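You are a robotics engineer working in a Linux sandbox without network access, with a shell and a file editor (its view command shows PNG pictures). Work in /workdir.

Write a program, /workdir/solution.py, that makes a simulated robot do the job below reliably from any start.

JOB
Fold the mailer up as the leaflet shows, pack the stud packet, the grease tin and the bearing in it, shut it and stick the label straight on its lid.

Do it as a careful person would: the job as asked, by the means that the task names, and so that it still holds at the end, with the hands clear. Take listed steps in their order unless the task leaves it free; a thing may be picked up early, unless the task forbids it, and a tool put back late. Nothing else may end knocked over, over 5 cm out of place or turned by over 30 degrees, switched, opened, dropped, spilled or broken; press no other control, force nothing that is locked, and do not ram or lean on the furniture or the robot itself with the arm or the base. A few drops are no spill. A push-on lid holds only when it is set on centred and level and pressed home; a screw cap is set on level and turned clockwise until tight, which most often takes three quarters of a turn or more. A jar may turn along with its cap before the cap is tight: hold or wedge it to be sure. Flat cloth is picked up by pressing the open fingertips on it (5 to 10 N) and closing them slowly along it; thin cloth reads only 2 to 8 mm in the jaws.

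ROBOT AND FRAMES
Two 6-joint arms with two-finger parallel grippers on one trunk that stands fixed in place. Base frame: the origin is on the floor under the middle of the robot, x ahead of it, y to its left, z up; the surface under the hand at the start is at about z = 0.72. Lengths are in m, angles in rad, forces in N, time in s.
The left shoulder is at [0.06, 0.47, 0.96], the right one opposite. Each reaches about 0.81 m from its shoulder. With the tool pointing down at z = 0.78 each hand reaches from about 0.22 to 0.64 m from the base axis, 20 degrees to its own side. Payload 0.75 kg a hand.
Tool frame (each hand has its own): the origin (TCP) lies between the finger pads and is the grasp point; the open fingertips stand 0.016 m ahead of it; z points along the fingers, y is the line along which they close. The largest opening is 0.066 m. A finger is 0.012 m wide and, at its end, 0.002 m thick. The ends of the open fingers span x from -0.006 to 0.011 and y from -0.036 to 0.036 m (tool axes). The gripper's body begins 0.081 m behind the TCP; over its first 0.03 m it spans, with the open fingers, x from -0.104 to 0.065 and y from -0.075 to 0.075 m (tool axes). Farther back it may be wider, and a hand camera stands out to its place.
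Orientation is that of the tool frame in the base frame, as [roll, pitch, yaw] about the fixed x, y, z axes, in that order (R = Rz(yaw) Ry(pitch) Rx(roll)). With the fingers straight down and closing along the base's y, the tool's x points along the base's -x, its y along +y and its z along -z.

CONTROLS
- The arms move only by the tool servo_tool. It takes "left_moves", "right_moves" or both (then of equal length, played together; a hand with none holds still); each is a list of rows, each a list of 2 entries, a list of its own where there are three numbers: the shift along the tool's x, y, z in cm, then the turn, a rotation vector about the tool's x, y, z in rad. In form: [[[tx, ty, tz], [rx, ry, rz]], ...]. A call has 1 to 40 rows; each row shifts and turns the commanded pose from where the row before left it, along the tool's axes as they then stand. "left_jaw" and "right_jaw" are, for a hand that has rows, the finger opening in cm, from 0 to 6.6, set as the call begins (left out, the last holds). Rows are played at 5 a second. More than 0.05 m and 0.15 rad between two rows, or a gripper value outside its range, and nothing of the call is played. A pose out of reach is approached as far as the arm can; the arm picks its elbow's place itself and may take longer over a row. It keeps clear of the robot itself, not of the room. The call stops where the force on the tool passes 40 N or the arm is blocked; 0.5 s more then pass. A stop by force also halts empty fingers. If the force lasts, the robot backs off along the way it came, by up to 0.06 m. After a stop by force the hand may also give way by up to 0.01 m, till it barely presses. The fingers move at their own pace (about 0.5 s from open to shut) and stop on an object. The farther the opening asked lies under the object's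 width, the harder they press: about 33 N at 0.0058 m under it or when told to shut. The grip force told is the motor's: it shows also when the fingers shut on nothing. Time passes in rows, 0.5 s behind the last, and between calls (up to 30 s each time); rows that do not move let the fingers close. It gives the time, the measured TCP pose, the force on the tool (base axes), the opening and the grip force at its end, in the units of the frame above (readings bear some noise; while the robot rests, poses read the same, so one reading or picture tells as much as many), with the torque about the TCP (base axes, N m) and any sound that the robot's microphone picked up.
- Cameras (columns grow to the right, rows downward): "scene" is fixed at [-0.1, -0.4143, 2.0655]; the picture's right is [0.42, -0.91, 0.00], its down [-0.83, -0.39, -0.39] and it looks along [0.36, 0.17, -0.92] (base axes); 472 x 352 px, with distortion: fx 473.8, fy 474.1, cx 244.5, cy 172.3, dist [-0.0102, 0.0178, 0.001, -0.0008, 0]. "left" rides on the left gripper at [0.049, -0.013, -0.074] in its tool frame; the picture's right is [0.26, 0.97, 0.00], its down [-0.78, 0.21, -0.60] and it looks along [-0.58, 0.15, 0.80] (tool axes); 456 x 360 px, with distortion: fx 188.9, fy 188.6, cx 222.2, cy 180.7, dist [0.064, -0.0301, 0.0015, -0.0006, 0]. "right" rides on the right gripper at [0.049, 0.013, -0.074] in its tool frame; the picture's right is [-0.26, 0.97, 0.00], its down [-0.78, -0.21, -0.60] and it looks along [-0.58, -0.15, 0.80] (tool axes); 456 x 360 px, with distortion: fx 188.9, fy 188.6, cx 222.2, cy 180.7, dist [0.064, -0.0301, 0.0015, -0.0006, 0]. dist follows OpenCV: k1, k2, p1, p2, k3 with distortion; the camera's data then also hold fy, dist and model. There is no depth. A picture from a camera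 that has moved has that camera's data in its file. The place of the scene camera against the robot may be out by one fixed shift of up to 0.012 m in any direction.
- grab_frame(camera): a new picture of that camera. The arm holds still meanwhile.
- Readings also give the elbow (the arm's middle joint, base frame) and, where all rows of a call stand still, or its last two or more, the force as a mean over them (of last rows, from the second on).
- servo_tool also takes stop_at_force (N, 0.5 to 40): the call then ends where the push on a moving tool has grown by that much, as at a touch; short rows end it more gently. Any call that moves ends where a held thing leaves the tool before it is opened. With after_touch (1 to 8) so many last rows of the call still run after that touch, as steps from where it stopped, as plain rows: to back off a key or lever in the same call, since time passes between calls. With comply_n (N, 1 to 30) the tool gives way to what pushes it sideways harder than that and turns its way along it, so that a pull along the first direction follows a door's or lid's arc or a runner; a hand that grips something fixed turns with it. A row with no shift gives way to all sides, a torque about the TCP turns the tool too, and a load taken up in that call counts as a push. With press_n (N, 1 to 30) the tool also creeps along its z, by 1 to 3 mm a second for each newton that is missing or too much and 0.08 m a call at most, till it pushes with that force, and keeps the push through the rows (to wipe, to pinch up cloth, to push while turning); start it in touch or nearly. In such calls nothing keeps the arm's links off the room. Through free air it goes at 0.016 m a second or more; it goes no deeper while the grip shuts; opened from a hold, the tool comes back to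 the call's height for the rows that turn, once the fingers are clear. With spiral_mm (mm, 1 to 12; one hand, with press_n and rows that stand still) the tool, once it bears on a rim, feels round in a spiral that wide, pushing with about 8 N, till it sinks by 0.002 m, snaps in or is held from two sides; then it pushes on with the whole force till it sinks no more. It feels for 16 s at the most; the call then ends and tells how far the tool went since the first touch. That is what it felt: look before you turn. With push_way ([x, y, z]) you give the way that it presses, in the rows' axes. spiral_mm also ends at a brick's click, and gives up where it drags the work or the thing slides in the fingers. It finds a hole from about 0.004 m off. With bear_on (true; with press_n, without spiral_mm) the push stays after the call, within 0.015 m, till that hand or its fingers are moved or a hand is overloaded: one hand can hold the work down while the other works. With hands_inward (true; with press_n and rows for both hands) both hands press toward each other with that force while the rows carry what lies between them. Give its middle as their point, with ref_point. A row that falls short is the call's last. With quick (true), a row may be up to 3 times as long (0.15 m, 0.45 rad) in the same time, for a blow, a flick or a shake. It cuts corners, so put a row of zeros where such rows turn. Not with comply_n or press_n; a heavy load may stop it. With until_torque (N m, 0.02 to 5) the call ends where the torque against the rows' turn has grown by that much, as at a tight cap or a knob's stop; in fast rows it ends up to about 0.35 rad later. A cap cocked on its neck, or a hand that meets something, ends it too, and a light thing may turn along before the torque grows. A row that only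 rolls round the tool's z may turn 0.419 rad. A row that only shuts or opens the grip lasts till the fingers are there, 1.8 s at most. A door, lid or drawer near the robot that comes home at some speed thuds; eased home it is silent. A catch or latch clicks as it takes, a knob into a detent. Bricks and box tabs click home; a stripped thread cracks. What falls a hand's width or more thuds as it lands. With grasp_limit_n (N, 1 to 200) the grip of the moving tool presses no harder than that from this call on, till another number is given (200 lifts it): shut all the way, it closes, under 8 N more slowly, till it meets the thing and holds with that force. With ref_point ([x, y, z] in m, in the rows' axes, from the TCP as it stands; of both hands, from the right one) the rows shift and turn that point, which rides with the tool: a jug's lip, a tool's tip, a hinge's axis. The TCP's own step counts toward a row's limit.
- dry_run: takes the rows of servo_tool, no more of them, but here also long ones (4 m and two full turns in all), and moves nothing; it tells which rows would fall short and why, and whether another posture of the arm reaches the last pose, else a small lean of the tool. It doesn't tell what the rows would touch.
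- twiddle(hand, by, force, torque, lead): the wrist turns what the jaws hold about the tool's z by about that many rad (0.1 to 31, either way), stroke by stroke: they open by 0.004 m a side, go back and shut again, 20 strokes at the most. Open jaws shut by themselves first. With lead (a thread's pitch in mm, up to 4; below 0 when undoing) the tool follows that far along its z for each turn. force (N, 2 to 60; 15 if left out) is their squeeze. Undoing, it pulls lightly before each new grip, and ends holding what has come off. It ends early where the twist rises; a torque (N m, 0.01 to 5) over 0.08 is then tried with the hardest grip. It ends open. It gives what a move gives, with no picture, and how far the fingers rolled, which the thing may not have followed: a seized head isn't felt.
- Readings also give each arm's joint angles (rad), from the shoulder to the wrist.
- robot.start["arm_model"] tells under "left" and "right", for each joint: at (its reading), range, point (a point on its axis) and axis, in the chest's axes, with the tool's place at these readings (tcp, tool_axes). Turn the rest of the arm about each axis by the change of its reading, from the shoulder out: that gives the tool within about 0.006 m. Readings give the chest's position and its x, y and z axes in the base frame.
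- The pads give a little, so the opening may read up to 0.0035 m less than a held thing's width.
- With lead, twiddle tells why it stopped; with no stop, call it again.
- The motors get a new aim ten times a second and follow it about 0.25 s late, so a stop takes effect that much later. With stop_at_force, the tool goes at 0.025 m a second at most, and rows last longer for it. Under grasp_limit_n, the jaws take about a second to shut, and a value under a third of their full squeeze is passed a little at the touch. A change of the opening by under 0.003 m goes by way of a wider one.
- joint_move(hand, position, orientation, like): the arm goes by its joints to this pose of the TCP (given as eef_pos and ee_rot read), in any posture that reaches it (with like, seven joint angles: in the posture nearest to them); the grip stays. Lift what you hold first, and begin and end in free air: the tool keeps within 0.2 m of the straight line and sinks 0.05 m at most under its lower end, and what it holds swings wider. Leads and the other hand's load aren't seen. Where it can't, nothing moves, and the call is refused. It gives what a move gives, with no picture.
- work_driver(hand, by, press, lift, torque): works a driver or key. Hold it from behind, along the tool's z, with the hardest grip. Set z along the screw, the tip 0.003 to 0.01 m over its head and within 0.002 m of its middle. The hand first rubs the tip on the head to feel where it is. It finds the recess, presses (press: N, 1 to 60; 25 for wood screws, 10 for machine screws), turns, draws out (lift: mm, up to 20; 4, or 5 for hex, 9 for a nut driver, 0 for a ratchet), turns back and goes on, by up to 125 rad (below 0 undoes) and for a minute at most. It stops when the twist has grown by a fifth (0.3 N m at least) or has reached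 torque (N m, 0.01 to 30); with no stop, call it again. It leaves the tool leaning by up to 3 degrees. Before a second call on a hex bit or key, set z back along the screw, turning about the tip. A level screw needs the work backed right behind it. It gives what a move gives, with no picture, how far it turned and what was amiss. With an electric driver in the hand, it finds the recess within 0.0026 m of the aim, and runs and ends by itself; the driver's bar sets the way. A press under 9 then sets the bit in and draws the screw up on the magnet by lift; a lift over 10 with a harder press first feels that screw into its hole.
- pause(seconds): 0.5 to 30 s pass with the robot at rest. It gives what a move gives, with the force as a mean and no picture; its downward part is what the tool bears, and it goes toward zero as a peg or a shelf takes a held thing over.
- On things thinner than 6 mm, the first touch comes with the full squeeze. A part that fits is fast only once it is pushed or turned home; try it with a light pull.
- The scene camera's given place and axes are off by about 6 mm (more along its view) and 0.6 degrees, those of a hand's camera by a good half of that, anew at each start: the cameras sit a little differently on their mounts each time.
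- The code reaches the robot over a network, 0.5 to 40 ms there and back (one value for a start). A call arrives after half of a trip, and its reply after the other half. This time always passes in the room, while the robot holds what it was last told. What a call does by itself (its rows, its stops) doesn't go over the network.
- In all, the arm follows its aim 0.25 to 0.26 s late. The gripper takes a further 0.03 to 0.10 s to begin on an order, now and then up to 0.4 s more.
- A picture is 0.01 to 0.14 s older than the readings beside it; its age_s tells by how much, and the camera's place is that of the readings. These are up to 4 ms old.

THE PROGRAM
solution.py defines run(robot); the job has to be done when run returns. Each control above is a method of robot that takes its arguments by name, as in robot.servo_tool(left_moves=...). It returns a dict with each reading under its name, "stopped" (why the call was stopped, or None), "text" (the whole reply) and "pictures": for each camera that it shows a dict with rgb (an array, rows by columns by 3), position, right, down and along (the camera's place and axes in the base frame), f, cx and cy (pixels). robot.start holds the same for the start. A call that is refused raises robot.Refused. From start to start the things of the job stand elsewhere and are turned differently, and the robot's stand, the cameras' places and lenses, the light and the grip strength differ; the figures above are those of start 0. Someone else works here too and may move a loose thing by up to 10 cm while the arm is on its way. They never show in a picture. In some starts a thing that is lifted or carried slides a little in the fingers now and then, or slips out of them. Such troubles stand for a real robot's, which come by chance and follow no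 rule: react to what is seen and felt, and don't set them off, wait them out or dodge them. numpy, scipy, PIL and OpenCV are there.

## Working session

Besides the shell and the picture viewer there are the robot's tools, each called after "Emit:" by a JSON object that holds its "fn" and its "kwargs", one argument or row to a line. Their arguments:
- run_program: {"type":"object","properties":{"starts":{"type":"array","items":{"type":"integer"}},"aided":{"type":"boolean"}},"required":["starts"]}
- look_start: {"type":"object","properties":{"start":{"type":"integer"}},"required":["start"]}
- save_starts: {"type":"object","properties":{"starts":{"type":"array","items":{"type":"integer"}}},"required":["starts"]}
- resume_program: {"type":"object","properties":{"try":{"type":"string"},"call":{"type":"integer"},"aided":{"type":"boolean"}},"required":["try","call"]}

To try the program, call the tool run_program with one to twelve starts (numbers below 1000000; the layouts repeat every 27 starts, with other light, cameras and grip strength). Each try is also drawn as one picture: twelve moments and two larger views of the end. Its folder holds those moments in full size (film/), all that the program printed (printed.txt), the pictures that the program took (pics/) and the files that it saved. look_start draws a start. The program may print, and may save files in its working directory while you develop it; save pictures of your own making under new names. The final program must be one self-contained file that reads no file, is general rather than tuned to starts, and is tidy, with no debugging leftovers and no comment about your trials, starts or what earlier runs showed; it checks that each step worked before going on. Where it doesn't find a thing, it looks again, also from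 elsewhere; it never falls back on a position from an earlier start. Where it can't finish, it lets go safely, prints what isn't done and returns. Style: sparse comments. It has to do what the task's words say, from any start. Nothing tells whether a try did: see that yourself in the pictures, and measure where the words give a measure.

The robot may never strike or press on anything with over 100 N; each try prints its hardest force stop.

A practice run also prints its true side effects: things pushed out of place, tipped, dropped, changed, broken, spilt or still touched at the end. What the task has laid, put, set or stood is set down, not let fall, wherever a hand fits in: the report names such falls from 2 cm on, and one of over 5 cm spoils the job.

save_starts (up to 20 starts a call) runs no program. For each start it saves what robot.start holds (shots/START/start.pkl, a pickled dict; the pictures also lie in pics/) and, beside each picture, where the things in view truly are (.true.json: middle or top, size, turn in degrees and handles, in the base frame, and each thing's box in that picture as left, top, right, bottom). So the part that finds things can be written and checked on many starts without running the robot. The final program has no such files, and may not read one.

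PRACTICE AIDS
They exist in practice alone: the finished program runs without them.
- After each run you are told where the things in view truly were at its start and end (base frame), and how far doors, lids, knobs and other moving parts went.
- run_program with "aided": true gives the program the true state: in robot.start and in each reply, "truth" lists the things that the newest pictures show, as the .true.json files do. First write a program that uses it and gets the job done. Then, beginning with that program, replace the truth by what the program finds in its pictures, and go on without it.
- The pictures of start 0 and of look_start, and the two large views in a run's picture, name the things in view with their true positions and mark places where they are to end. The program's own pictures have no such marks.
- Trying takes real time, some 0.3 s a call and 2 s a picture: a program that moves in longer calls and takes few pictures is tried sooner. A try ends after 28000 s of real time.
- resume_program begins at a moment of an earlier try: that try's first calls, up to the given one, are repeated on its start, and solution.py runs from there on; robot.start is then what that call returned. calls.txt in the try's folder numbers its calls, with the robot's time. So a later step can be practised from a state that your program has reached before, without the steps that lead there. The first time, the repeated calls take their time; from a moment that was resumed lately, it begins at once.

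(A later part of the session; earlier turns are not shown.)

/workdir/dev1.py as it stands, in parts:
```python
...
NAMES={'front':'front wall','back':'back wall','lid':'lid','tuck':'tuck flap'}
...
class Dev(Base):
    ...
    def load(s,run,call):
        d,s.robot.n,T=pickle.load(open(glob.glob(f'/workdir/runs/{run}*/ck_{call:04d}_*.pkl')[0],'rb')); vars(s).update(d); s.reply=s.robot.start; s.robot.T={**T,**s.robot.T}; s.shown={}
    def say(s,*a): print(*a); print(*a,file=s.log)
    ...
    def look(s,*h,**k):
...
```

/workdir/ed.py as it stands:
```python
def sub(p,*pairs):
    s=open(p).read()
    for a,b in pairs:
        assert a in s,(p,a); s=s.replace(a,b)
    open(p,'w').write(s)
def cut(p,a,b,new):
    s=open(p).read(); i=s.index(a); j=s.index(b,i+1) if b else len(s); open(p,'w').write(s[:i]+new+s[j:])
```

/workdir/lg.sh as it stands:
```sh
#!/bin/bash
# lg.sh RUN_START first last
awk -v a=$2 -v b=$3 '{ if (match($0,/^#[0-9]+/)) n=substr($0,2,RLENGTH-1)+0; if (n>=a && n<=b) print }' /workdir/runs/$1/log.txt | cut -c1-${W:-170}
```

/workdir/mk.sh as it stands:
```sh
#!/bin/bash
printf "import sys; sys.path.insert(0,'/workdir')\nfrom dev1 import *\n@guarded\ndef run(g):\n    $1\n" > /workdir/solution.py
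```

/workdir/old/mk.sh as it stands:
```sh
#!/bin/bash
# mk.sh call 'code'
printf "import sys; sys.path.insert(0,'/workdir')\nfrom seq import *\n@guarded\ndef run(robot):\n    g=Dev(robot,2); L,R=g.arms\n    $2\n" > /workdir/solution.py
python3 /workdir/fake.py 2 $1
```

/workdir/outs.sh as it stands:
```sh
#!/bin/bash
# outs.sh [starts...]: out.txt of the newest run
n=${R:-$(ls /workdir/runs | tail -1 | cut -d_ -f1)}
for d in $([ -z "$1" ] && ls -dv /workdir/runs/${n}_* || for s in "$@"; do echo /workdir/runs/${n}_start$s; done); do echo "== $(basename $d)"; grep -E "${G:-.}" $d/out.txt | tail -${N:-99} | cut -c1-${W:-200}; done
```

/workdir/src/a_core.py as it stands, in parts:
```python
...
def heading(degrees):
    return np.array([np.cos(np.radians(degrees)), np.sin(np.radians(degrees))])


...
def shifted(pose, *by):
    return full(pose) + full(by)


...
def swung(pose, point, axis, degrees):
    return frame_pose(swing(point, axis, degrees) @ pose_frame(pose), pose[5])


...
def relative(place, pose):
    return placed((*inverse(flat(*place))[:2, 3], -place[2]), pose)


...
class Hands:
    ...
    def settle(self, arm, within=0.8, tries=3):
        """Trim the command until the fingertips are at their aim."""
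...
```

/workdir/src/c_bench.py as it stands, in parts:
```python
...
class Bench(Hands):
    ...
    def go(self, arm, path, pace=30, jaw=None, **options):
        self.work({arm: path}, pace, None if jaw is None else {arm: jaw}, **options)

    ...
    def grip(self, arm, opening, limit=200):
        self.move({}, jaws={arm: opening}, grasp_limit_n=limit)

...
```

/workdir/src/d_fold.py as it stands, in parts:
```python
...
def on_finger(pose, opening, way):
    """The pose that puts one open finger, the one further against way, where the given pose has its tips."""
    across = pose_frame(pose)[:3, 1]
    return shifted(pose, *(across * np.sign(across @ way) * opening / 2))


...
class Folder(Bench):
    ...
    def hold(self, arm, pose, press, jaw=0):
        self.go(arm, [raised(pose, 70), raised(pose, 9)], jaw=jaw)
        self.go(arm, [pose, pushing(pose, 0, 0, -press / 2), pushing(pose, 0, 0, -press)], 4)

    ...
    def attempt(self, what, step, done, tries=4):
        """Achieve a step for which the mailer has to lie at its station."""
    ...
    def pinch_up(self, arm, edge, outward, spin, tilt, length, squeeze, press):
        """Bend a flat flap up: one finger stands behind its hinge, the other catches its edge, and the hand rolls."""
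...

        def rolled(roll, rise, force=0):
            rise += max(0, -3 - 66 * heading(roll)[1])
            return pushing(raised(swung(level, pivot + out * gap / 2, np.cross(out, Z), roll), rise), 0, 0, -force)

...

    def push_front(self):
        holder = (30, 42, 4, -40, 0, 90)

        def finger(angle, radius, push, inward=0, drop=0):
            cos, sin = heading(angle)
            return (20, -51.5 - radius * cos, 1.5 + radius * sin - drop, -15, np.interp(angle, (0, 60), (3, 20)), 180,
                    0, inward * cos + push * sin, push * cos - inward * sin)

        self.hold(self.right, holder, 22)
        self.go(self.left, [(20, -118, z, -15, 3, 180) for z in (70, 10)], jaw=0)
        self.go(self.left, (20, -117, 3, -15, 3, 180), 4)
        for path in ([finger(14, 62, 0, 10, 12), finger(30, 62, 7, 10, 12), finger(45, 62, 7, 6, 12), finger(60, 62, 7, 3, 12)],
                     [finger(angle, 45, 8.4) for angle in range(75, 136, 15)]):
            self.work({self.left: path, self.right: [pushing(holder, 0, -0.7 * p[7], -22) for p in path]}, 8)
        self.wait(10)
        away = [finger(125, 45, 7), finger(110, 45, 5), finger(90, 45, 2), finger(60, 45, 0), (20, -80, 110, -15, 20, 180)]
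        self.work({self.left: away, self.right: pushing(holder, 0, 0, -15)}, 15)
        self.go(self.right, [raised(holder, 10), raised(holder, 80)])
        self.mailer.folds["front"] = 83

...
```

Emit:
{"fn": "resume_program", "kwargs": {
  "try": "063_start3",
  "call": 64,
  "aided": true
}}

```text
start 3: the program ran to its end; ended at 110 s after 5 calls; force stops 0; side effects: none; picture: runs/064_start3/film.png
truly, at the start (base frame, m): mailer middle [0.33, -0.152, 0.721], turned -88.0 degrees; stud packet middle [0.259, 0.191, 0.728], turned -110.0 degrees; mailer inside top [0.334, -0.152, 0.723], turned -88.0 degrees; grease tin middle [0.545, 0.089, 0.728], turned 156.0 degrees; bearing middle [0.472, 0.043, 0.728], turned 2.0 degrees; label middle [0.25, -0.481, 0.795], turned -111.0 degrees; mailer left inner wall middle [0.325, 0.034, 0.721], turned to -0.0 degrees (shut 90.0, open 0.0); mailer left wall top middle [0.326, 0.001, 0.721], turned to -0.0 degrees (shut 90.0, open 0.0); mailer left outer wall middle [0.327, -0.033, 0.721], turned to -0.0 degrees (shut 90.0, open 0.0); mailer left back ear middle [0.408, -0.042, 0.721], turned to 0.0 degrees (shut 90.0, open 0.0); mailer right back ear middle [0.414, -0.257, 0.721], turned to 0.0 degrees (shut 90.0, open 0.0); mailer left front ear middle [0.246, -0.047, 0.721], turned to -0.0 degrees (shut 90.0, open 0.0); mailer right lid wing middle [0.495, -0.246, 0.721], turned to 0.0 degrees (shut 90.0, open 0.0); mailer right outer wall middle [0.334, -0.271, 0.721], turned to -0.0 degrees (shut 90.0, open 0.0); mailer right wall top middle [0.335, -0.305, 0.721], turned to -0.0 degrees (shut 90.0, open 0.0); leaflet middle [0.575, -0.486, 0.863], turned -101.0 degrees
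truly, at the end (base frame, m): mailer middle [0.33, -0.152, 0.721], turned -88.0 degrees; stud packet middle [0.279, 0.156, 0.738], turned -114.0 degrees; mailer inside top [0.334, -0.152, 0.723], turned -88.0 degrees; grease tin middle [0.584, 0.314, 0.728], turned -152.0 degrees; bearing middle [0.583, 0.384, 0.728], turned 48.0 degrees; label middle [0.25, -0.481, 0.795], turned -111.0 degrees; mailer left inner wall middle [0.325, 0.034, 0.721], turned to -0.0 degrees (shut 90.0, open 0.0); mailer left wall top middle [0.326, 0.001, 0.721], turned to -0.0 degrees (shut 90.0, open 0.0); mailer left outer wall middle [0.327, -0.033, 0.721], turned to -0.0 degrees (shut 90.0, open 0.0); mailer left front ear middle [0.246, -0.047, 0.721], turned to -0.0 degrees (shut 90.0, open 0.0); label feeder middle [0.292, -0.498, 0.757], turned -111.0 degrees; mailer left back ear middle [0.408, -0.042, 0.721], turned to 0.0 degrees (shut 90.0, open 0.0); mailer right inner wall middle [0.336, -0.338, 0.721], turned to -0.0 degrees (shut 90.0, open 0.0); staking punch middle [0.443, 0.436, 0.757], turned -90.0 degrees; mailer right wall top middle [0.335, -0.305, 0.721], turned to -0.0 degrees (shut 90.0, open 0.0); mailer right front ear middle [0.253, -0.262, 0.721], turned to -0.0 degrees (shut 90.0, open 0.0)
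truly, parts that move: mailer left inner wall turns from 90 (shut) to 0 (open) degrees: -0 at the start, -0 to -0 on the way, -0 at the end; mailer left wall top turns from 90 (shut) to 0 (open) degrees: -0 at the start, -0 to -0 on the way, -0 at the end; mailer left outer wall turns from 90 (shut) to 0 (open) degrees: -0 at the start, -0 to -0 on the way, -0 at the end; mailer left back ear turns from 90 (shut) to 0 (open) degrees: 0 at the start, 0 to 0 on the way, 0 at the end; mailer right back ear turns from 90 (shut) to 0 (open) degrees: 0 at the start, 0 to 0 on the way, 0 at the end; mailer left front ear turns from 90 (shut) to 0 (open) degrees: -0 at the start, -0 to -0 on the way, -0 at the end; mailer right lid wing turns from 90 (shut) to 0 (open) degrees: 0 at the start, 0 to 0 on the way, 0 at the end; mailer right outer wall turns from 90 (shut) to 0 (open) degrees: -0 at the start, -0 to -0 on the way, -0 at the end
```

```bash
cd /workdir && cat runs/064_start3/log.txt | cut -c1-200
```

```text
#65 L(-365 -54 92) e(1 -2 0) F(1 0 1) M(0 0 0) gr(584 314 8 -152) be(583 384 8 48) st(259 191 8 -110) 
#66 L(-365 -54 92) e(1 -2 -1) F(1 1 2) M(0 0 0) 
notice stud packet (258 190 248) (-1 -2 -2)
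#68 L(-343 -62 5) e(6 5 9) F(-10 -6 25) o65 M(0 0 0) st(301 148 8 -115) 
#69 L(-343 -62 5) e(4 2 0) F(-2 0 2) M(0 0 0) st(279 156 18 -114)t90 
EXC Failed("the stud packet isn't in the fingers") [('run', 5), ('park', 86), ('park', 130), ('pick', 98)]
```

```bash
cd /workdir && W=120 ./lg.sh 063_start7 293 345 | grep -v "^ck\|R(180"; echo; ./outs.sh 24 | tail -12
```

```text
#293 L(-185 -22 10) e(0 0 3) F(1 1 2) M(-2 -1 0) 
#294 L(-185 -22 10) e(-1 -1 -1) F(-2 -1 2) M(-2 -1 0) 
#295 L(-185 -22 10) e(2 3 0) F(0 0 -2) M(-2 -1 0) 
#296 L(-185 -22 10) e(2 1 1) F(2 2 -3) M(-2 -1 0) 
#297 L(-185 -22 4) e(-1 -1 -1) F(-3 -3 9) M(-2 -1 0) 
#298 L(-185 -22 4) e(-2 -4 -2) F(2 2 1) M(-1 -2 0) 
#299 L(-185 -22 2) e(-5 -3 -2) F(-7 -5 17) M(-1 -2 0) 
#300 L(-185 -22 2) e(-2 -3 -2) F(-5 -5 15) o57 M(-2 -2 0) 
#301 L(-185 -22 2) e(-2 -2 -1) F(-3 -3 3) M(4 0 0) 
#302 L(-185 -22 63) e(1 1 3) F(-1 -1 -2) M(4 0 0) 
#303 L(-190 0 150) e(1 2 4) F(-1 -1 -3) R(190 0 150) e(-2 -1 -1) F(-4 4 -1) M(4 0 0) 
#304 L(-190 0 150) e(2 2 4) F(1 0 -3) R(190 0 150) e(-2 -1 -1) F(-3 4 0) M(4 0 0) 
look#306 t579 (0.93) (384 60 -89) e(0 0 0) lbe 74/93 liw 0
#307 L(-185 -22 10) e(1 1 3) F(0 -1 2) M(0 0 0) 
#308 L(-185 -22 10) e(0 0 0) F(0 -1 1) M(0 0 0) 
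#309 L(-185 -22 4) e(-1 -2 -2) F(-3 -1 7) M(0 0 0) 
#310 L(-185 -22 4) e(-2 -3 -2) F(3 4 0) M(-1 -1 0) 
#311 L(-185 -22 2) e(-7 -4 -2) F(-5 -5 16) M(-1 -1 0) 
#312 L(-185 -22 2) e(-3 -3 -1) F(-4 -3 14) o56 M(-2 -1 0) 
#313 L(-185 -22 2) e(-2 -2 -1) F(-1 -2 0) M(3 0 0) 
#314 L(-185 -22 63) e(-1 1 3) F(-2 1 -3) M(3 0 0) 
#315 L(-190 0 150) e(-1 1 4) F(1 -1 -3) R(190 0 150) e(-3 1 0) F(-2 2 -1) M(3 0 0) 
#316 L(-190 0 150) e(-1 2 4) F(0 0 -3) R(190 0 150) e(-3 1 0) F(-3 3 0) M(3 0 0) 
look#318 t600 (0.93) (385 57 -88) e(1 -1 1) lbe 74/92 liw 1
#319 L(-185 -22 10) e(0 2 4) F(1 1 1) M(-1 -1 -1) 
#320 L(-185 -22 10) e(0 -1 -1) F(0 0 2) M(-1 -1 -1) 
#321 L(-185 -22 10) e(-1 -2 -1) F(2 3 -3) M(-1 -1 -1) 
#322 L(-185 -22 10) e(0 0 0) F(1 -2 -2) M(-1 -1 -1) 
#323 L(-185 -22 4) e(-2 -2 -2) F(-3 -2 10) M(-1 -1 -1) 
#324 L(-185 -22 4) e(-3 -3 -2) F(2 2 1) M(-1 -2 -1) 
#325 L(-185 -22 2) e(-6 -3 -2) F(-7 -5 19) M(-1 -2 -1) 
#326 L(-185 -22 2) e(-2 -3 -2) F(-4 -5 17) o56 M(-2 -1 -1) 
#327 L(-185 -22 2) e(-2 -1 -1) F(-3 -2 3) M(3 1 -1) 
#328 L(-185 -22 63) e(-1 0 2) F(-1 0 -3) M(3 1 -1) 
#329 L(-190 0 150) e(1 1 4) F(0 0 -3) R(190 0 150) e(-2 -2 1) F(-3 3 -2) M(3 1 -1) 
#330 L(-190 0 150) e(1 1 4) F(0 0 -3) R(190 0 150) e(-2 -2 1) F(-2 2 -1) M(3 1 -1) 
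look#332 t623 (0.95) (386 53 -88) e(0 -1 1) lbe 74/91 liw 1
#333 L(-185 -22 10) e(-1 0 3) F(2 1 1) M(-1 0 -1) 
#334 L(-185 -22 10) e(0 0 -1) F(0 0 1) M(-1 0 -1) 
#335 L(-185 -22 4) e(-1 -1 -2) F(-2 -2 11) M(-1 0 -1) 
#336 L(-185 -22 4) e(-2 -2 -2) F(2 3 3) M(-1 -1 0) 
#337 L(-185 -22 2) e(-4 -3 -2) F(-6 -6 17) M(-1 -1 0) 
#338 L(-185 -22 2) e(-1 -2 -2) F(-5 -3 18) o59 M(-2 -1 0) 
#339 L(-179 -22 20) e(-1 -2 -3) F(-5 -2 8) o50 M(-3 -1 0) lfe=95 liw=8 
#340 L(-179 -22 21) e(-1 0 1) F(2 2 -3) M(4 0 0) lfe=92 
#341 L(-185 -22 63) e(0 3 4) F(3 3 -2) M(4 0 0) lfe=90 
#342 L(-190 0 150) e(0 1 5) F(0 0 -3) R(190 0 150) e(-3 -1 2) F(-2 2 -1) M(4 0 0) 
#343 L(-190 0 150) e(0 1 5) F(0 1 -2) R(190 0 150) e(-3 -1 2) F(-2 3 -1) M(4 0 0) 
look#345 t647 (0.95) (387 47 -88) e(1 -1 0) lbe 74/91 liw 8

== 064_start24grep: /workdir/runs/064_start24/out.txt: No such file or directory
```

```bash
cd /workdir && G="look#(2[4-9]|3)|RECOVER|EXC" W=150 ./outs.sh 1 21 8 | head -60
```

```text
== 064_start1
== 064_start21
== 064_start8grep: /workdir/runs/064_start1/out.txt: No such file or directory
grep: /workdir/runs/064_start21/out.txt: No such file or directory
grep: /workdir/runs/064_start8/out.txt: No such file or directory
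```

```bash
cd /workdir && R=063 G="look#(2[4-9]|3)|RECOVER|EXC" W=130 ./outs.sh 1 21 8 | head -60; for s in 1 7 8 14 18 20 21 24 25; do echo "-- $s"; grep -B1 -A1 -E "^#[0-9]+ [LR]\(-?185 -22 [0-9]\).* o[45]" runs/063_start$s/log.txt | grep -v "^--" | awk '{printf "%s | ", $0} NR%3==0 {print ""}' | sed -E 's/F\([^)]*\) //g; s/[LR]\(-?1[78][0-9] -22 [0-9]+\) //g; s/#[0-9]+ //g' | cut -c1-150 | head -4; done
```

```text
== 063_start1
RECOVER#69 Failed("the stud packet isn't in the fingers") ['clear_table:156', 'park:84', 'park:130', 'pick:98']
look#258 t462 (0.88) (339 63 -90) e(0 1 -2) bw 72? llw 2
look#267 t476 (0.90) (385 23 -90) e(-1 0 -1)
look#285 t518 (0.93) (385 25 -90) e(0 0 -1) fw 74? bw 65? rfe 87 rbe 84/93
look#303 t560 (0.95) (383 22 -90) e(0 0 -1) rbe 84/92 lfe 89/103 lbe 91/97 llw -3
look#318 t585 (0.94) (380 24 -89) e(0 1 -1) rbe 84/91 riw 0 lfe 88/102
look#333 t610 (0.96) (379 24 -90) e(-1 0 -1) riw 1 lfe 88/101
look#348 t636 (0.96) (377 24 -90) e(0 -1 -1) fw 82? rbe 84/91 riw 11 lfe 88/100
look#356 t646 (0.93) (378 26 -91) e(1 1 -2) fw 93 bw 86 rbe 91? lfe 88/100
look#363 t660 (0.92) (378 26 -91) e(1 1 -2) row 29? lfe 88/100
RECOVER#369 Failed('stopped in row 3 (right hand): the force on the tool passed its limit at 41 N (the readings are from after the
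look#381 t690 (0.84) (388 76 -97) e(0 0 -1) fw 87? bw 80? row 75? rwt 38/87 riw 14/93 lfe 87/99
look#389 t700 (0.97) (388 76 -97) e(0 -1 -1) rbe 84/92 row 51 rwt 38/24 riw 14/33 lfe 87/98
look#398 t714 (0.96) (385 25 -90) e(0 -1 -1) rbe 84/92 rwt 38/24 riw 14/33 lfe 87/97
RECOVER#413 Failed('stopped in row 3 (right hand): the held thing left the tool; the commanded pose is now the measured one') ['in
RECOVER#516 Failed('stopped in row 3 (left hand): the force on the tool passed its limit at 40 N (the readings are from after the 
RECOVER#549 Failed('stopped in row 3 (left hand): the force on the tool passed its limit at 40 N (the readings are from after the 
RECOVER#585 Failed('stopped in row 3 (left hand): the force on the tool passed its limit at 40 N (the readings are from after the 
EXC Failed("the left side wall hasn't locked") [('run', 5), ('fold', 19), ('lock_side', 302), ('attempt', 76), ('achieve', 172)]
== 063_start21
look#242 t471 (0.96) (381 25 -91) e(0 -1 -1) fw 70? lfe 92/103 lbe 88/97 llw -3
look#256 t495 (0.95) (378 28 -90) e(0 0 0) fw 76? riw 10 lfe 92/102
look#264 t506 (0.93) (379 29 -90) e(1 1 0) fw 93 bw 84 rbe 91? lfe 91/102 lbe 85/94
look#271 t521 (0.92) (379 29 -90) e(0 1 0) row 28? lfe 92/102 lbe 86/94
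RECOVER#277 Failed('stopped in row 3 (right hand): the force on the tool passed its limit at 43 N (the readings are from after the
look#289 t551 (0.83) (388 77 -97) e(0 -1 -1) fw 85? bw 78? row 76? rwt 39/87 riw 14/93 lfe 90/101
look#297 t561 (0.96) (388 77 -97) e(0 -1 -1) rbe 86/92 row 51 rwt 39/21 riw 14/36 lfe 90/100
look#306 t576 (0.96) (383 25 -90) e(0 -1 0) rwt 39/21 riw 14/37 lfe 100?
look#314 t586 (0.77) (382 24 -91) e(-1 -2 -1) bw 93 rbe 92? row 69? rwt 21? riw 14/36 lfe 92/100
look#345 t631 (0.84) (386 26 -90) e(0 -1 -1) bw 81? row 50 rwt 4/87 riw 14/93 llw 3
look#353 t641 (0.92) (386 26 -90) e(0 -1 -1) rbe 86/93 row 50/36 rwt 4/12 riw 14/37
look#361 t652 (0.86) (378 27 -90) e(-2 0 -1) bw 93/89 rbe 93? row 50? rwt 12? riw 14/36 lfe 90/98 lbe 78/90 llw -5/2
look#392 t699 (0.89) (371 30 -88) e(-1 0 0) bw 80? rbe 86/93 row 52/78 rwt 37/85 riw 69/94 lfe 97?
RECOVER#418 Failed("the mailer wasn't found") ['in_place:74', 'step:287', 'look:59', 'look:115']
RECOVER#520 Failed('stopped in row 3 (left hand): the force on the tool passed its limit at 40 N (the readings are from after the 
RECOVER#555 Failed('stopped in row 2 (left hand): the force on the tool passed its limit at 41 N (the readings are from after the 
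EXC Failed("the left side wall hasn't locked") [('run', 5), ('fold', 19), ('lock_side', 302), ('attempt', 76), ('achieve', 172)]
== 063_start8
look#251 t490 (0.96) (385 21 -92) e(0 0 0) fw 68? bw 63? rbe 85/95 lfe 96/92 lbe 87?
look#266 t516 (0.95) (384 23 -92) e(0 0 0) rbe 85/93 riw 12 lbe 81/85
look#274 t526 (0.94) (385 25 -92) e(1 2 0) fw 84 bw 87 rbe 93?
look#284 t543 (0.91) (384 25 -92) e(1 1 0) row 29?
look#303 t575 (0.95) (382 16 -93) e(0 0 0) row 90 rwt 88 riw 91 lfe 93? lbe 64/83
look#318 t600 (0.95) (379 9 -94) e(-1 0 1) lbe 64/83 liw 10
look#324 t610 (0.94) (381 8 -94) e(1 0 1) lbe 82?
look#333 t625 (0.92) (382 8 -94) e(1 -1 1) low 6?
look#339 t634 (0.94) (381 8 -95) e(0 0 0) rfe 85? lfe 96/90 lbe 65/82 low 4? lwt 5/0
look#345 t643 (0.93) (383 10 -95) e(1 -1 0) rfe 89/85 rwt 89/82 lfe 89? lbe 81? lwt 0?
look#355 t660 (0.92) (384 10 -95) e(1 -2 1) rwt 90/81 low 7?
look#361 t668 (0.95) (383 11 -95) e(0 0 1) rfe 85? rwt 89/79 lfe 96/88 lbe 65/81 low 4? lwt 5/0
look#367 t678 (0.91) (384 10 -95) e(1 0 1) rfe 90/85 rwt 90/77 lfe 87? lbe 80? lwt 0? liw 16?
look#377 t694 (0.91) (385 10 -95) e(1 -1 1) rwt 90/76 low 6?
look#383 t702 (0.95) (384 11 -96) e(0 -1 0) rfe 84? rwt 89/72 riw 90/98 lfe 96/86 lbe 66/80 low 5? lwt 6/0
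look#389 t712 (0.92) (385 9 -96) e(1 0 0) rfe 90/84 rwt 90/70 riw 91/98 lfe 85? lbe 79? lwt 0?
look#399 t728 (0.91) (386 10 -96) e(1 -1 0) rwt 90/68 riw 90/99 low 7?
EXC Failed("the left side wall hasn't locked") [('run', 5), ('fold', 19), ('lock_side', 302), ('attempt', 76), ('achieve', 172)]
-- 1
e(2 0 -2) M(0 0 1)  | e(0 0 -2) o58 M(1 0 1)  | e(-1 -1 -4) o49 M(2 0 1) rfe=95  | 
e(2 -1 -2) M(1 0 1)  | e(-1 0 -2) o59 M(1 0 1)  | e(-2 -1 -4) o49 M(2 0 1) rfe=95  | 
e(2 -2 -2) M(0 0 1)  | e(0 -2 -2) o59 M(1 0 1)  | e(1 -2 -1) o55 M(1 0 2) rfe=93 riw=33 rwt=4  | 
-- 7
e(0 0 -2) M(-1 -1 0)  | e(-2 1 -2) o59 M(-1 -1 0)  | e(-1 0 -1) o56 M(-1 -1 0) rfe=93 riw=35 rwt=3  | 
e(-5 -3 -2) M(-1 -2 0)  | e(-2 -3 -2) o57 M(-2 -2 0)  | e(-2 -2 -1) M(4 0 0)  | 
e(-7 -4 -2) M(-1 -1 0)  | e(-3 -3 -1) o56 M(-2 -1 0)  | e(-2 -2 -1) M(3 0 0)  | 
e(-6 -3 -2) M(-1 -2 -1)  | e(-2 -3 -2) o56 M(-2 -1 -1)  | e(-2 -1 -1) M(3 1 -1)  | 
-- 8
e(1 -2 -2) M(0 0 0)  | e(-2 -2 -1) o59 M(0 0 0)  | e(0 -1 0) o55 M(0 0 0) fw=67 rfe=92 riw=35 rwt=3  | 
-- 14
e(3 -3 -2) M(0 -1 -1)  | e(0 -2 -2) o59 M(1 -1 -1)  | e(2 -2 -1) o56 M(1 -1 0) rfe=93 riw=34 rwt=3  | 
-- 18
e(3 -3 -2) M(0 0 -1)  | e(-1 -3 -2) o57 M(0 0 -1)  | e(-1 -1 -1) M(-3 1 -1)  | 
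e(4 -1 -2) M(0 0 -1)  | e(0 -1 -2) o56 M(0 0 -1)  | e(2 -1 -1) M(-2 1 -1)  | 
e(4 -2 -2) M(0 0 0)  | e(0 -2 -2) o56 M(1 0 0)  | e(2 -2 -1) M(-2 0 0)  | 
e(4 -3 -2) M(0 -1 0)  | e(0 -3 -2) o56 M(1 -1 0)  | e(1 -2 -1) M(-3 0 0)  | 
-- 20
e(2 -1 -2) M(1 0 0)  | e(-1 -1 -1) o58 M(1 0 0)  | e(-2 -1 -3) o49 M(1 0 0) rfe=93  | 
e(2 -1 -2) M(1 0 0)  | e(-1 -1 -2) o58 M(1 0 0)  | e(-1 0 -4) o49 M(1 0 0) fw=73 rfe=90 riw=11 rwt=-2  | 
-- 21
-- 24
e(4 -3 -2) M(0 -1 0)  | e(0 -2 -2) o57 M(0 -1 0)  | e(2 -2 -1) M(-2 0 0)  | 
e(5 -3 -2) M(1 -1 1)  | e(1 -2 -1) o56 M(1 -1 1)  | e(2 -2 -1) M(-2 0 0)  | 
e(5 -2 -1) M(0 0 0)  | e(1 -1 -1) o56 M(1 0 0)  | e(2 -1 -1) M(-3 0 0)  | 
e(5 -2 -2) M(1 -1 0)  | e(1 -2 -1) o56 M(2 -1 0)  | e(3 -1 -1) M(-2 -1 0)  | 
-- 25
```

```bash
cd /workdir && W=130 ./lg.sh 063_start8 267 302 | grep -v "^ck\|(180 0\|(190 0"; W=130 ./lg.sh 063_start8 325 331 | grep -v "^ck\|(180 0"; echo;  W=130 ./lg.sh 063_start21 257 277 | grep -v "^ck\|(180 0\|(190 0"
```

```text
#267 L(-70 3 75) e(1 0 2) F(-2 -3 2) M(0 0 0) 
#268 L(-70 3 60) e(1 3 0) F(1 1 12) M(0 0 0) fw=73 
#269 L(-70 0 56) e(1 5 2) F(3 5 18) o51 M(0 0 0) bw=70 fw=77 l=-0 
#270 L(-70 0 52) e(0 4 4) F(-3 -2 20) o37 M(0 0 0) bw=79 fw=81 
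#271 L(-70 0 48) e(0 2 4) F(-3 -2 21) o24 M(1 0 0) bw=86 fw=84 
look#274 t526 (0.94) (385 25 -92) e(1 2 0) fw 84 bw 87 rbe 93?
#275 R(224 -5 10) e(0 -2 0) F(2 -2 2) o50 M(2 -1 0) 
#276 R(224 -5 10) e(-1 1 -1) F(1 -4 2) o50 M(2 -1 0) 
#277 R(224 -5 10) e(-1 1 -1) F(-2 3 -3) o50 M(2 -1 0) 
#278 R(224 -5 10) e(0 1 1) F(-2 3 -3) o50 M(2 -1 0) 
#279 R(212 -5 3) e(5 0 -2) F(11 -7 7) o50 M(2 -1 0) 
#280 R(114 -5 112) e(-2 -2 1) F(5 -4 1) o50 M(1 -1 0) lbe=83 lfe=98 riw=27 row=64 rwt=10 
#281 R(225 -5 60) e(-2 1 -3) F(-3 4 -2) o50 M(1 -1 0) riw=15 rwt=1 
look#284 t543 (0.91) (384 25 -92) e(1 1 0) row 29?
#285 R(248 -15 45) e(-2 -1 -2) F(-1 0 2) M(1 -1 0) 
#286 R(99 -14 103) e(-3 -3 0) F(6 -3 1) M(1 -1 -1) lbe=85 riw=25 row=90 rwt=9 
#287 R(105 -15 66) e(1 -3 -9) F(3 0 5) M(1 -1 -1) lfe=100 rbe=89 riw=30 row=86 rwt=85 
#288 R(103 -15 58) e(4 -3 -9) F(1 -2 6) M(1 -1 -1) riw=55 row=89 rwt=96 
#289 R(103 -15 45) e(4 -2 -4) F(-3 -1 9) M(1 -1 -1) riw=65 
#290 R(105 -15 28) e(-3 0 1) F(-5 0 7) M(1 -1 -1) 
#291 R(88 -15 28) e(2 0 -1) F(7 -3 2) o33 M(18 -3 1) fw=87 lbe=57 lfe=79 riw=55 rwt=93 
#292 R(82 -15 28) e(11 1 -2) F(17 -9 9) o21 M(15 -2 1) rbe=91 riw=65 row=90 rwt=95 
#293 R(82 -15 28) e(10 5 -1) F(2 1 7) o10 M(10 2 0) lbe=61 lfe=83 riw=114 rwt=66 
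#294 R(85 -15 28) e(9 5 -2) F(12 -3 10) o9 M(10 2 0) riw=98 rwt=82 click
#295 R(85 -15 28) e(8 1 -3) F(17 -8 13) o12 M(8 1 -1) lfe=85 riw=92 rwt=89 
#296 R(84 -15 28) e(1 0 -2) F(-5 2 -3) o30 M(8 0 -1) 
#297 R(170 -25 140) e(0 1 0) F(-4 3 -1) o30 M(8 0 -1) bw=88 
#298 L(-70 0 54) e(1 1 0) F(-1 0 -3) o30 M(8 -2 -1) bw=85 fw=84 lbe=64 
#299 L(-170 -20 100) e(3 2 2) F(2 4 -2) o30 M(8 -2 -1) 
look#303 t575 (0.95) (382 16 -93) e(0 0 0) row 90 rwt 88 riw 91 lfe 93? lbe 64/83
#325 L(-224 -5 10) e(5 -1 2) F(-1 -3 3) o50 M(0 -1 -1) 
#326 L(-224 -5 10) e(5 -1 0) F(1 -3 2) o50 M(0 -1 -1) 
#327 L(-224 -5 10) e(0 0 0) F(0 0 1) o50 M(0 -1 -1) 
#328 L(-212 -5 3) e(-6 1 -2) F(-9 -6 5) o50 M(0 -1 -1) 
#329 L(-114 -5 112) e(4 -2 2) F(-3 -4 0) o50 M(0 0 -1) 
#330 L(-225 -5 60) e(3 -1 0) F(2 5 -2) o50 M(0 0 -1) lwt=4 
#331 L(-190 0 150) e(1 -1 3) F(-1 -1 -3) M(0 0 -1) 

#257 L(-70 3 75) e(-1 -4 2) F(-3 -3 2) M(0 0 0) fw=73 l=0 
#258 L(-70 3 60) e(0 -2 1) F(-2 -1 16) M(0 0 0) 
#259 L(-70 0 56) e(-1 1 3) F(1 5 19) o50 M(0 0 0) bw=72 fw=82 lbe=86 
#260 L(-70 0 52) e(-1 0 4) F(-2 -2 21) o36 M(0 0 0) bw=80 fw=88 
#261 L(-70 0 48) e(-1 -1 5) F(-7 -4 25) o26 M(0 0 0) bw=84 fw=93 
look#264 t506 (0.93) (379 29 -90) e(1 1 0) fw 93 bw 84 rbe 91? lfe 91/102 lbe 85/94
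#265 R(224 -5 10) e(0 1 0) F(2 -3 2) o50 M(1 -1 0) 
#266 R(212 -5 3) e(5 1 -2) F(10 -5 8) o50 M(1 -1 0) 
#267 R(114 -5 112) e(-1 0 2) F(5 -3 0) o50 M(1 -1 0) riw=27 row=63 rwt=10 
#268 R(225 -5 60) e(1 2 0) F(-2 4 -3) o50 M(1 -1 0) riw=14 rwt=1 
look#271 t521 (0.92) (379 29 -90) e(0 1 0) row 28? lfe 92/102 lbe 86/94
#272 R(248 -15 45) e(1 1 1) F(1 0 2) M(1 0 0) 
#273 R(99 -14 103) e(-2 -1 2) F(5 -2 1) M(1 0 0) rfe=90 riw=25 row=90 rwt=8 
#274 R(105 -15 66) e(-2 1 -3) F(3 0 8) M(1 0 0) rbe=89 rwt=67 
#275 R(103 -15 58) e(-1 1 6) F(7 -7 20) M(1 0 0) riw=19 rwt=73 
#276 R(103 -15 45) e(-1 2 19) F(8 -11 33) o64 M(1 0 0) 
#277 R(105 -15 28) e(-3 2 37) F(4 -2 4) M(1 0 0) 
  !#277 stopped in row 3 (right hand): the force on the tool passed its limit at 43 N (the readings are from after the stop); the 
RECOVER#277 Failed('stopped in row 3 (right hand): the force on the tool passed its limit at 43 N (the readings are from after the
```

```bash
cd /workdir && R=063 G="row 9|low" W=150 ./outs.sh 14 20 18 | cut -c1-150 | sed -E 's/\(0\.[0-9 .]+\) \([-0-9 ]+\) e\([-0-9 ]+\)//' | head -16; for s in 7 14 18 20 25; do echo "-- $s"; grep -A7 -E "^#[0-9]+ R\(105 -15 28" runs/063_start$s/log.txt | head -8 | sed -E 's/F\([^)]*\) //g; s/#[0-9]+ //g' | cut -c1-110; done
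```

```text
== 063_start14
look#286 t552  row 90/93 rwt 81/86 riw 98/93 lfe 97? lbe 66/89
look#314 t600  low 7?
look#320 t608  lbe 67/87 low 5?
look#335 t633  low 6?
look#341 t641  rfe 85? lbe 67/85 low 5?
look#357 t667  low 8?
look#363 t675  lbe 68/84 low 6? lwt 5/0
look#378 t700  low 8?
look#384 t708  rfe 83? lfe 96/87 lbe 68/83 low 7 lwt 5/0 liw 12/17
== 063_start20
look#300 t562  row 90/94 rwt 81/87 riw 98/93 lfe 79/103 lbe 65/87
look#328 t611  low 6?
look#334 t619  lfe 95/105 lbe 66/85 low 4? lwt 5/0
look#350 t645  low 8?
look#356 t653  lfe 95/106 lbe 67/84 low 5? lwt 10/0 liw 10/19
-- 7
R(105 -15 28) e(-2 1 1) M(0 -1 0) riw=72 
R(88 -15 28) e(1 3 1) o32 M(17 -1 1) fw=89 lbe=70 lfe=66 riw=60 row=90 rwt=86 
R(82 -15 28) e(9 6 1) o19 M(12 1 2) lbe=73 lfe=69 rbe=92 rfe=94 riw=78 
R(82 -15 28) e(12 7 1) o10 M(11 2 2) rbe=90 rfe=90 riw=111 rwt=69 
R(85 -15 28) e(10 7 0) o10 M(10 2 2) riw=100 rwt=80 click
R(85 -15 28) e(9 7 -1) o13 M(8 3 1) lbe=75 lfe=72 
R(84 -15 28) e(-1 0 -3) o30 M(8 3 1) riw=98 
R(170 -25 140) e(-2 1 -1) o30 M(8 3 1) 
-- 14
R(105 -15 28) e(0 -2 2) M(1 -1 0) riw=74 
R(88 -15 28) e(1 0 2) o33 M(16 -3 2) lbe=66 lfe=86 riw=61 rwt=84 
R(82 -15 28) e(8 2 1) o18 M(10 0 1) lbe=69 lfe=89 rbe=91 riw=76 row=90 rwt=88 
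R(82 -15 28) e(11 2 2) o10 M(10 1 1) rbe=90 riw=111 rwt=69 
R(85 -15 28) e(10 2 1) o9 M(10 1 1) riw=100 rwt=80 click
R(85 -15 28) e(11 2 0) o12 M(9 1 1) 
R(84 -15 28) e(1 -2 -1) o30 M(9 0 1) riw=98 
R(170 -25 140) e(0 -1 2) o30 M(9 0 1) 
-- 18
R(105 -15 28) e(-2 0 5) M(1 0 0) 
R(88 -15 28) e(1 0 3) o32 M(15 -2 1) lbe=72 lfe=79 riw=51 rwt=94 
R(82 -15 28) e(8 2 2) o19 M(12 1 1) riw=66 row=90 
R(82 -15 28) e(11 3 3) o12 M(12 1 1) riw=105 rwt=70 
R(85 -15 28) e(9 3 2) o12 M(12 1 1) 
R(82 -15 28) e(5 0 -3) o29 M(12 1 1) riw=82 row=88 rwt=74 
R(82 -15 28) e(11 1 -3) o9 M(10 2 1) lbe=75 lfe=81 riw=111 row=90 rwt=69 
R(82 -15 28) e(10 2 -3) o10 M(10 2 1) riw=119 rwt=60 
-- 20
R(105 -15 28) e(-2 -3 2) M(1 -1 1) 
R(88 -15 28) e(3 -1 0) o33 M(18 -2 2) lbe=59 lfe=75 riw=54 rwt=93 
R(82 -15 28) e(9 2 0) o20 M(13 1 2) lbe=62 lfe=79 riw=70 rwt=91 
R(82 -15 28) e(11 4 0) o10 M(10 2 2) lbe=64 lfe=80 riw=111 rwt=69 
R(85 -15 28) e(10 4 -1) o9 M(10 2 2) riw=100 rwt=80 click
R(85 -15 28) e(9 2 -2) o12 M(9 2 1) lfe=82 
R(84 -15 28) e(-1 -2 -2) o30 M(9 1 0) riw=98 
R(170 -25 140) e(0 1 1) o30 M(9 1 0) 
-- 25
R(105 -15 28) e(-1 -3 0) M(0 -1 0) 
R(88 -15 28) e(1 -2 0) o32 M(15 -2 2) lbe=66 lfe=85 riw=69 row=89 rwt=79 
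R(82 -15 28) e(8 0 -1) o8 M(6 2 0) lbe=72 lfe=91 riw=111 row=90 rwt=69 
R(82 -15 28) e(6 0 -1) o9 M(6 2 0) riw=118 rwt=62 
R(85 -15 28) e(5 0 -2) o9 M(6 2 0) riw=105 rwt=76 
R(82 -15 28) e(0 -3 -3) o26 M(6 2 0) 
R(82 -15 28) e(4 -2 -4) o8 M(2 3 0) lbe=76 lfe=94 
R(82 -15 28) e(3 -2 -4) o10 M(2 3 0) riw=114 rwt=64 
```

```bash
cd /workdir && for a in "7 L -105 9" "25 R 105 20" "25 L -105 20" "18 R 105 21"; do set -- $a; echo "-- $1"; grep -B3 -A$4 -E "^#[0-9]+ $2\($3 -15 28" runs/063_start$1/log.txt | head -$(($4+2)) | sed -E 's/#[0-9]+ //g; s/[lr][fb]e=[0-9]+ //g; s/ -15 / /' | cut -c1-110; done
```

```text
-- 7
L(-105 66) e(2 -2 -2) F(-3 0 5) M(-1 -2 -1) liw=26 low=89 lwt=65 
L(-103 58) e(-4 -2 -1) F(-1 -3 8) M(-1 -2 -1) liw=48 low=87 lwt=78 
L(-103 45) e(-4 -1 0) F(4 1 6) M(-1 -2 -1) liw=63 lwt=90 
L(-105 28) e(-2 2 4) F(3 -2 5) M(-1 -2 -1) liw=76 low=89 
L(-88 28) e(2 0 6) F(-4 -3 3) o32 M(-11 -7 -1) liw=62 lwt=82 
L(-82 28) e(-5 3 4) F(-10 -4 6) o16 M(-7 -4 -1) liw=83 
L(-82 28) e(-8 3 5) F(-3 -1 2) o10 M(-6 -4 -1) liw=113 lwt=67 
L(-85 28) e(-6 4 4) F(-10 -4 10) o9 M(-6 -4 -1) liw=100 lwt=80 click
L(-85 28) e(-7 4 3) F(-12 -5 12) o11 M(-6 -4 -1) 
L(-84 28) e(1 0 3) F(4 3 -3) o31 M(-6 -4 -1) liw=98 rwt=84 
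L(-170 -25 140) e(0 1 6) F(3 3 -1) o31 M(-6 -4 -1) 
-- 25
R(105 66) e(-1 -3 -7) F(3 0 5) M(0 -1 0) riw=28 rwt=82 
R(103 58) e(3 -5 -9) F(1 -1 5) M(0 -1 0) riw=66 rwt=86 
R(103 45) e(4 -4 -6) F(-5 0 6) M(0 -1 0) riw=80 
R(105 28) e(-1 -3 0) F(-5 -1 6) M(0 -1 0) 
R(88 28) e(1 -2 0) F(6 -2 3) o32 M(15 -2 2) riw=69 row=89 rwt=79 
R(82 28) e(8 0 -1) F(13 -5 6) o8 M(6 2 0) riw=111 row=90 rwt=69 
R(82 28) e(6 0 -1) F(-1 1 4) o9 M(6 2 0) riw=118 rwt=62 
R(85 28) e(5 0 -2) F(10 -4 9) o9 M(6 2 0) riw=105 rwt=76 
R(82 28) e(0 -3 -3) F(-6 3 -2) o26 M(6 2 0) 
R(82 28) e(4 -2 -4) F(-3 2 0) o8 M(2 3 0) 
R(82 28) e(3 -2 -4) F(-8 4 0) o10 M(2 3 0) riw=114 rwt=64 
R(85 28) e(2 -3 -4) F(5 -2 3) o8 M(3 2 0) riw=105 rwt=75 
R(82 28) e(0 -4 -3) F(-6 3 -3) o26 M(3 2 0) 
R(82 28) e(3 -3 -4) F(-4 1 1) o8 M(1 2 -1) 
R(82 28) e(2 -3 -3) F(-9 4 0) o10 M(1 2 -1) riw=115 rwt=64 
R(85 28) e(2 -3 -4) F(5 -4 4) o9 M(3 1 0) riw=107 rwt=74 
R(82 28) e(0 -3 -3) F(-6 2 -3) o26 M(3 1 0) 
R(82 28) e(2 -3 -3) F(-3 1 0) o8 M(0 1 -1) 
R(82 28) e(1 -2 -3) F(-8 3 0) o10 M(0 1 -1) riw=115 rwt=64 
R(85 28) e(0 -3 -4) F(6 -3 5) o9 M(1 1 -1) riw=105 rwt=75 
R(82 28) e(-1 -4 -4) F(-6 2 -2) o26 M(1 1 -1) 
R(84 28) e(0 -3 -4) F(-5 2 -3) o30 M(1 1 -1) 
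-- 25
L(-105 66) e(5 -3 -7) F(-2 -1 4) M(-1 -1 0) liw=30 lwt=76 
L(-103 58) e(0 -2 -8) F(0 -2 5) M(-1 -1 0) liw=58 lwt=85 
L(-103 45) e(-4 -1 -6) F(3 -1 3) M(-1 -1 0) liw=79 lwt=86 
L(-105 28) e(0 3 1) F(5 -2 7) M(-1 -1 0) 
L(-88 28) e(3 2 1) F(-2 -3 2) o32 M(-8 -5 0) liw=69 low=88 lwt=83 riw=103 rwt=77 
L(-82 28) e(-5 5 1) F(-10 -6 9) o8 M(-3 -2 0) liw=113 low=90 lwt=67 
L(-82 28) e(-4 5 1) F(0 3 3) o10 M(-3 -2 0) liw=119 lwt=60 
L(-85 28) e(-3 5 1) F(-7 -4 8) o9 M(-3 -2 0) liw=105 lwt=75 
L(-82 28) e(1 3 -1) F(4 4 -2) o26 M(-3 -2 0) 
L(-82 28) e(-4 5 -2) F(1 3 0) o9 M(-2 -1 0) 
L(-82 28) e(-3 5 -1) F(4 6 0) o10 M(-2 -1 0) liw=115 lwt=65 
L(-85 28) e(-2 4 -2) F(-6 -4 6) o9 M(-2 -2 0) liw=105 lwt=75 
L(-82 28) e(0 3 -1) F(4 4 -2) o26 M(-2 -2 0) 
L(-82 28) e(-4 4 -2) F(2 4 -1) o8 M(-1 -1 0) riw=102 rwt=79 
L(-82 28) e(-3 4 -1) F(3 5 0) o10 M(-1 -1 0) liw=115 lwt=64 
L(-85 28) e(-2 3 -1) F(-3 -3 5) o9 M(-2 -1 0) liw=105 lwt=75 
L(-82 28) e(1 4 -1) F(5 3 -3) o26 M(-2 -1 0) 
L(-82 28) e(-4 5 -2) F(2 3 0) o8 M(-1 -1 0) 
L(-82 28) e(-2 4 -1) F(4 6 1) o10 M(-1 -1 0) liw=115 lwt=64 
L(-85 28) e(-1 3 -1) F(-6 -2 4) o9 M(-2 -1 0) liw=106 lwt=74 
L(-82 28) e(1 3 -1) F(5 3 -3) o26 M(-2 -1 0) 
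L(-84 28) e(2 2 -1) F(4 2 -3) o30 M(-2 -1 0) 
-- 18
R(105 66) e(1 -2 -8) F(4 1 5) M(1 0 0) riw=28 row=85 rwt=85 
R(103 58) e(3 -3 -5) F(-1 -1 6) M(1 0 0) riw=46 row=88 rwt=93 
R(103 45) e(3 -2 -2) F(-5 0 6) M(1 0 0) riw=62 rwt=98 
R(105 28) e(-2 0 5) F(-5 -1 9) M(1 0 0) 
R(88 28) e(1 0 3) F(5 -2 3) o32 M(15 -2 1) riw=51 rwt=94 
R(82 28) e(8 2 2) F(12 -5 7) o19 M(12 1 1) riw=66 row=90 
R(82 28) e(11 3 3) F(6 -2 9) o12 M(12 1 1) riw=105 rwt=70 
R(85 28) e(9 3 2) F(14 -6 12) o12 M(12 1 1) 
R(82 28) e(5 0 -3) F(-5 2 -2) o29 M(12 1 1) riw=82 row=88 rwt=74 
R(82 28) e(11 1 -3) F(6 -2 1) o9 M(10 2 1) riw=111 row=90 rwt=69 
R(82 28) e(10 2 -3) F(0 2 2) o10 M(10 2 1) riw=119 rwt=60 
R(85 28) e(9 1 -4) F(10 -3 5) o9 M(10 2 1) riw=100 rwt=80 click
R(85 28) e(9 0 -2) F(16 -6 9) o12 M(10 2 1)t1 
R(84 28) e(0 -1 -1) F(-4 3 -3) o30 M(9 1 0) riw=98 
R(170 -25 140) e(1 0 2) F(-5 3 -2) o30 M(9 1 0) 
L(-70 0 54) e(1 1 0) F(2 3 -4) o30 M(9 1 0) bw=86 fw=88 
L(-170 -20 100) e(-2 1 1) F(1 5 -2) o30 M(9 1 0) 
L(-190 0 150) e(0 -1 1) F(1 1 -3) R(190 0 150) e(0 0 2) F(-3 3 -2) M(9 1 0) 
L(-190 0 150) e(0 -1 2) F(1 1 -2) R(190 0 150) e(0 0 2) F(-2 3 0) M(9 1 0) 
lookt646 (0.94) (382 20 -91) e(-1 -2 0) rfe 89/84 row 90/94 rwt 81/86 riw 98/93 lbe 73/85
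ck 352 look
L(-185 -22 10) e(0 -2 2) F(0 1 1) M(-2 1 0) 
L(-185 -22 10) e(-3 -3 -2) F(-2 -4 2) M(-2 1 0) 
```

```bash
cd /workdir && cat > /tmp/q.py <<'P'
import sys; sys.path.insert(0,'/workdir')
from dev1 import *
for d in sorted(glob.glob('/workdir/runs/063_*')):
    o=[]
    for fn in sorted(glob.glob(d+'/ck_*look.pkl')):
        D,n,T=pickle.load(open(fn,'rb')); m=D['mailer']
        if m.folds['front ear',-1]>50 and m.folds['outer',1]<40:
            o.append(f"#{n} "+' '.join(f"{T['mailer '+NAMES[k]]['now']:.0f}{'?'*(T['mailer '+NAMES[k]]['n']<n-2)}/{m.folds[k]:.0f}" for k in ('front','back')))
    print(d[-7:],' | '.join(o[-3:]))
P
python3 /tmp/q.py
```

```text
_start1 #348 80?/82 62?/63 | #356 93/95 86/88 | #363 93/95 87/88
start14 #252 70?/72 62?/63 | #260 82/84 87/89 | #267 83/84 88/90
start18 #312 69?/72 64?/66 | #320 90/92 90/91 | #329 90/92 90/92
start20 #266 73?/77 62?/64 | #274 90/92 88/89 | #281 90/92 88/89
start21 #264 93/95 84/86 | #271 93/95 84/86 | #353 85?/85 84?/80
start24 #503 82?/84 90?/81 | #511 83/85 93/93 | #521 83/84 93/95
start25 #279 71?/73 60?/62 | #287 82/83 85/87 | #297 82/83 86/88
_start3 
_start7 #258 70?/72 64?/64 | #266 86/88 83/84 | #273 86/88 83/86
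_start8 #266 70?/72 62?/63 | #274 84/86 87/88 | #284 85/87 87/88
```

```bash
cd /workdir
python3 - <<'P'
from ed import *
p='src/d_fold.py'
cut(p,'        def rolled(roll, rise, force=0):','    def push_front','''        def rolled(roll, rise, force=0, inward=0):
            rise += max(0, -3 - 66 * heading(roll)[1])
            return shifted(swung(level, pivot + out * gap / 2, np.cross(out, Z), roll), *(rise * Z - inward * out), 0, 0, 0, *(-force * Z - inward * out / 2))

        def heights():
            pose = relative(self.mailer.place, arm.pose())
            return np.array([on_finger(pose, 66, way * out * (arm.side, 1, 1))[2] for way in (-1, 1)])

        self.go(arm, [rolled(0, 60), rolled(0, 7)], jaw=66)
        self.settle(arm, 1.2)
        self.go(arm, [rolled(2, 0), rolled(2, 0, 10)], 3)
        inner = heights()[0]
        self.go(arm, rolled(-7, 0, 10), 3)
        step = heights()[1] - inner
        roll = np.degrees((step + 0.3) / 66)
        self.go(arm, rolled(-7, 0, 8, 4), 3)
        for _ in range(3):
            self.go(arm, rolled(roll, 0, press, 4), 3)
            slack = np.diff(heights())[0] - step
            if slack > 0:
                break
            roll += np.degrees((0.4 - slack) / 66)
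        self.grip(arm, 50, squeeze)
        if arm.opening > max(length - 1.5, 54):
            self.go(arm, [rolled(roll, -1, press, 4) for roll in np.linspace(0, 35, 8)], 3)
            roll = 35
        lifted = roll == 35 and arm.opening > 51
        self.go(arm, rolled(roll, 0, 3), jaw=66, grasp_limit_n=200)
        self.go(arm, [rolled(roll, 30), rolled(0, 60)], 15)
        return lifted

    def start_flap(self, arm, flap, *pinch):
        def step():
            self.pinch_up(arm, *pinch)
            self.mailer.folds[flap] = 10

        self.attempt("a flap doesn't lift off the table", step, lambda: self.look(flap) and self.mailer.folds[flap] > 7, 8)

''')
P
cat > exp1.py <<'E'
from dev1 import *
def flatten(g,arm):
    g.hold(arm,(200,-5,1,-10,0,270),10); g.go(arm,(200,-5,80,-10,0,270)); g.mailer.folds['inner',arm.side]=0
def pinches(g,variants):
    for sq,pr in variants:
        for arm in g.arms:
            n=g.robot.n; r=g.pinch_up(arm,(215,-22),0,270,0,59,sq,pr); g.say(arm.name,sq,pr,r,n); flatten(g,arm); g.look()
E
./mk.sh "import exp1; g.load('063_start7',243); exp1.pinches(g,[(9,15),(12,15),(12,18)])"; grep -n "lfe" runs/063_start24/out.txt | head -2
```

```text
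16:look#247 t489 (0.96) (379 24 -90) e(0 -1 0) fw 69? lfe 93/98 lbe 88/98 llw -3
31:look#417 t743 (0.93) (381 47 -93) e(0 0 0) bw 81? row 1? lfe 90 lbe 85 llw 3
```

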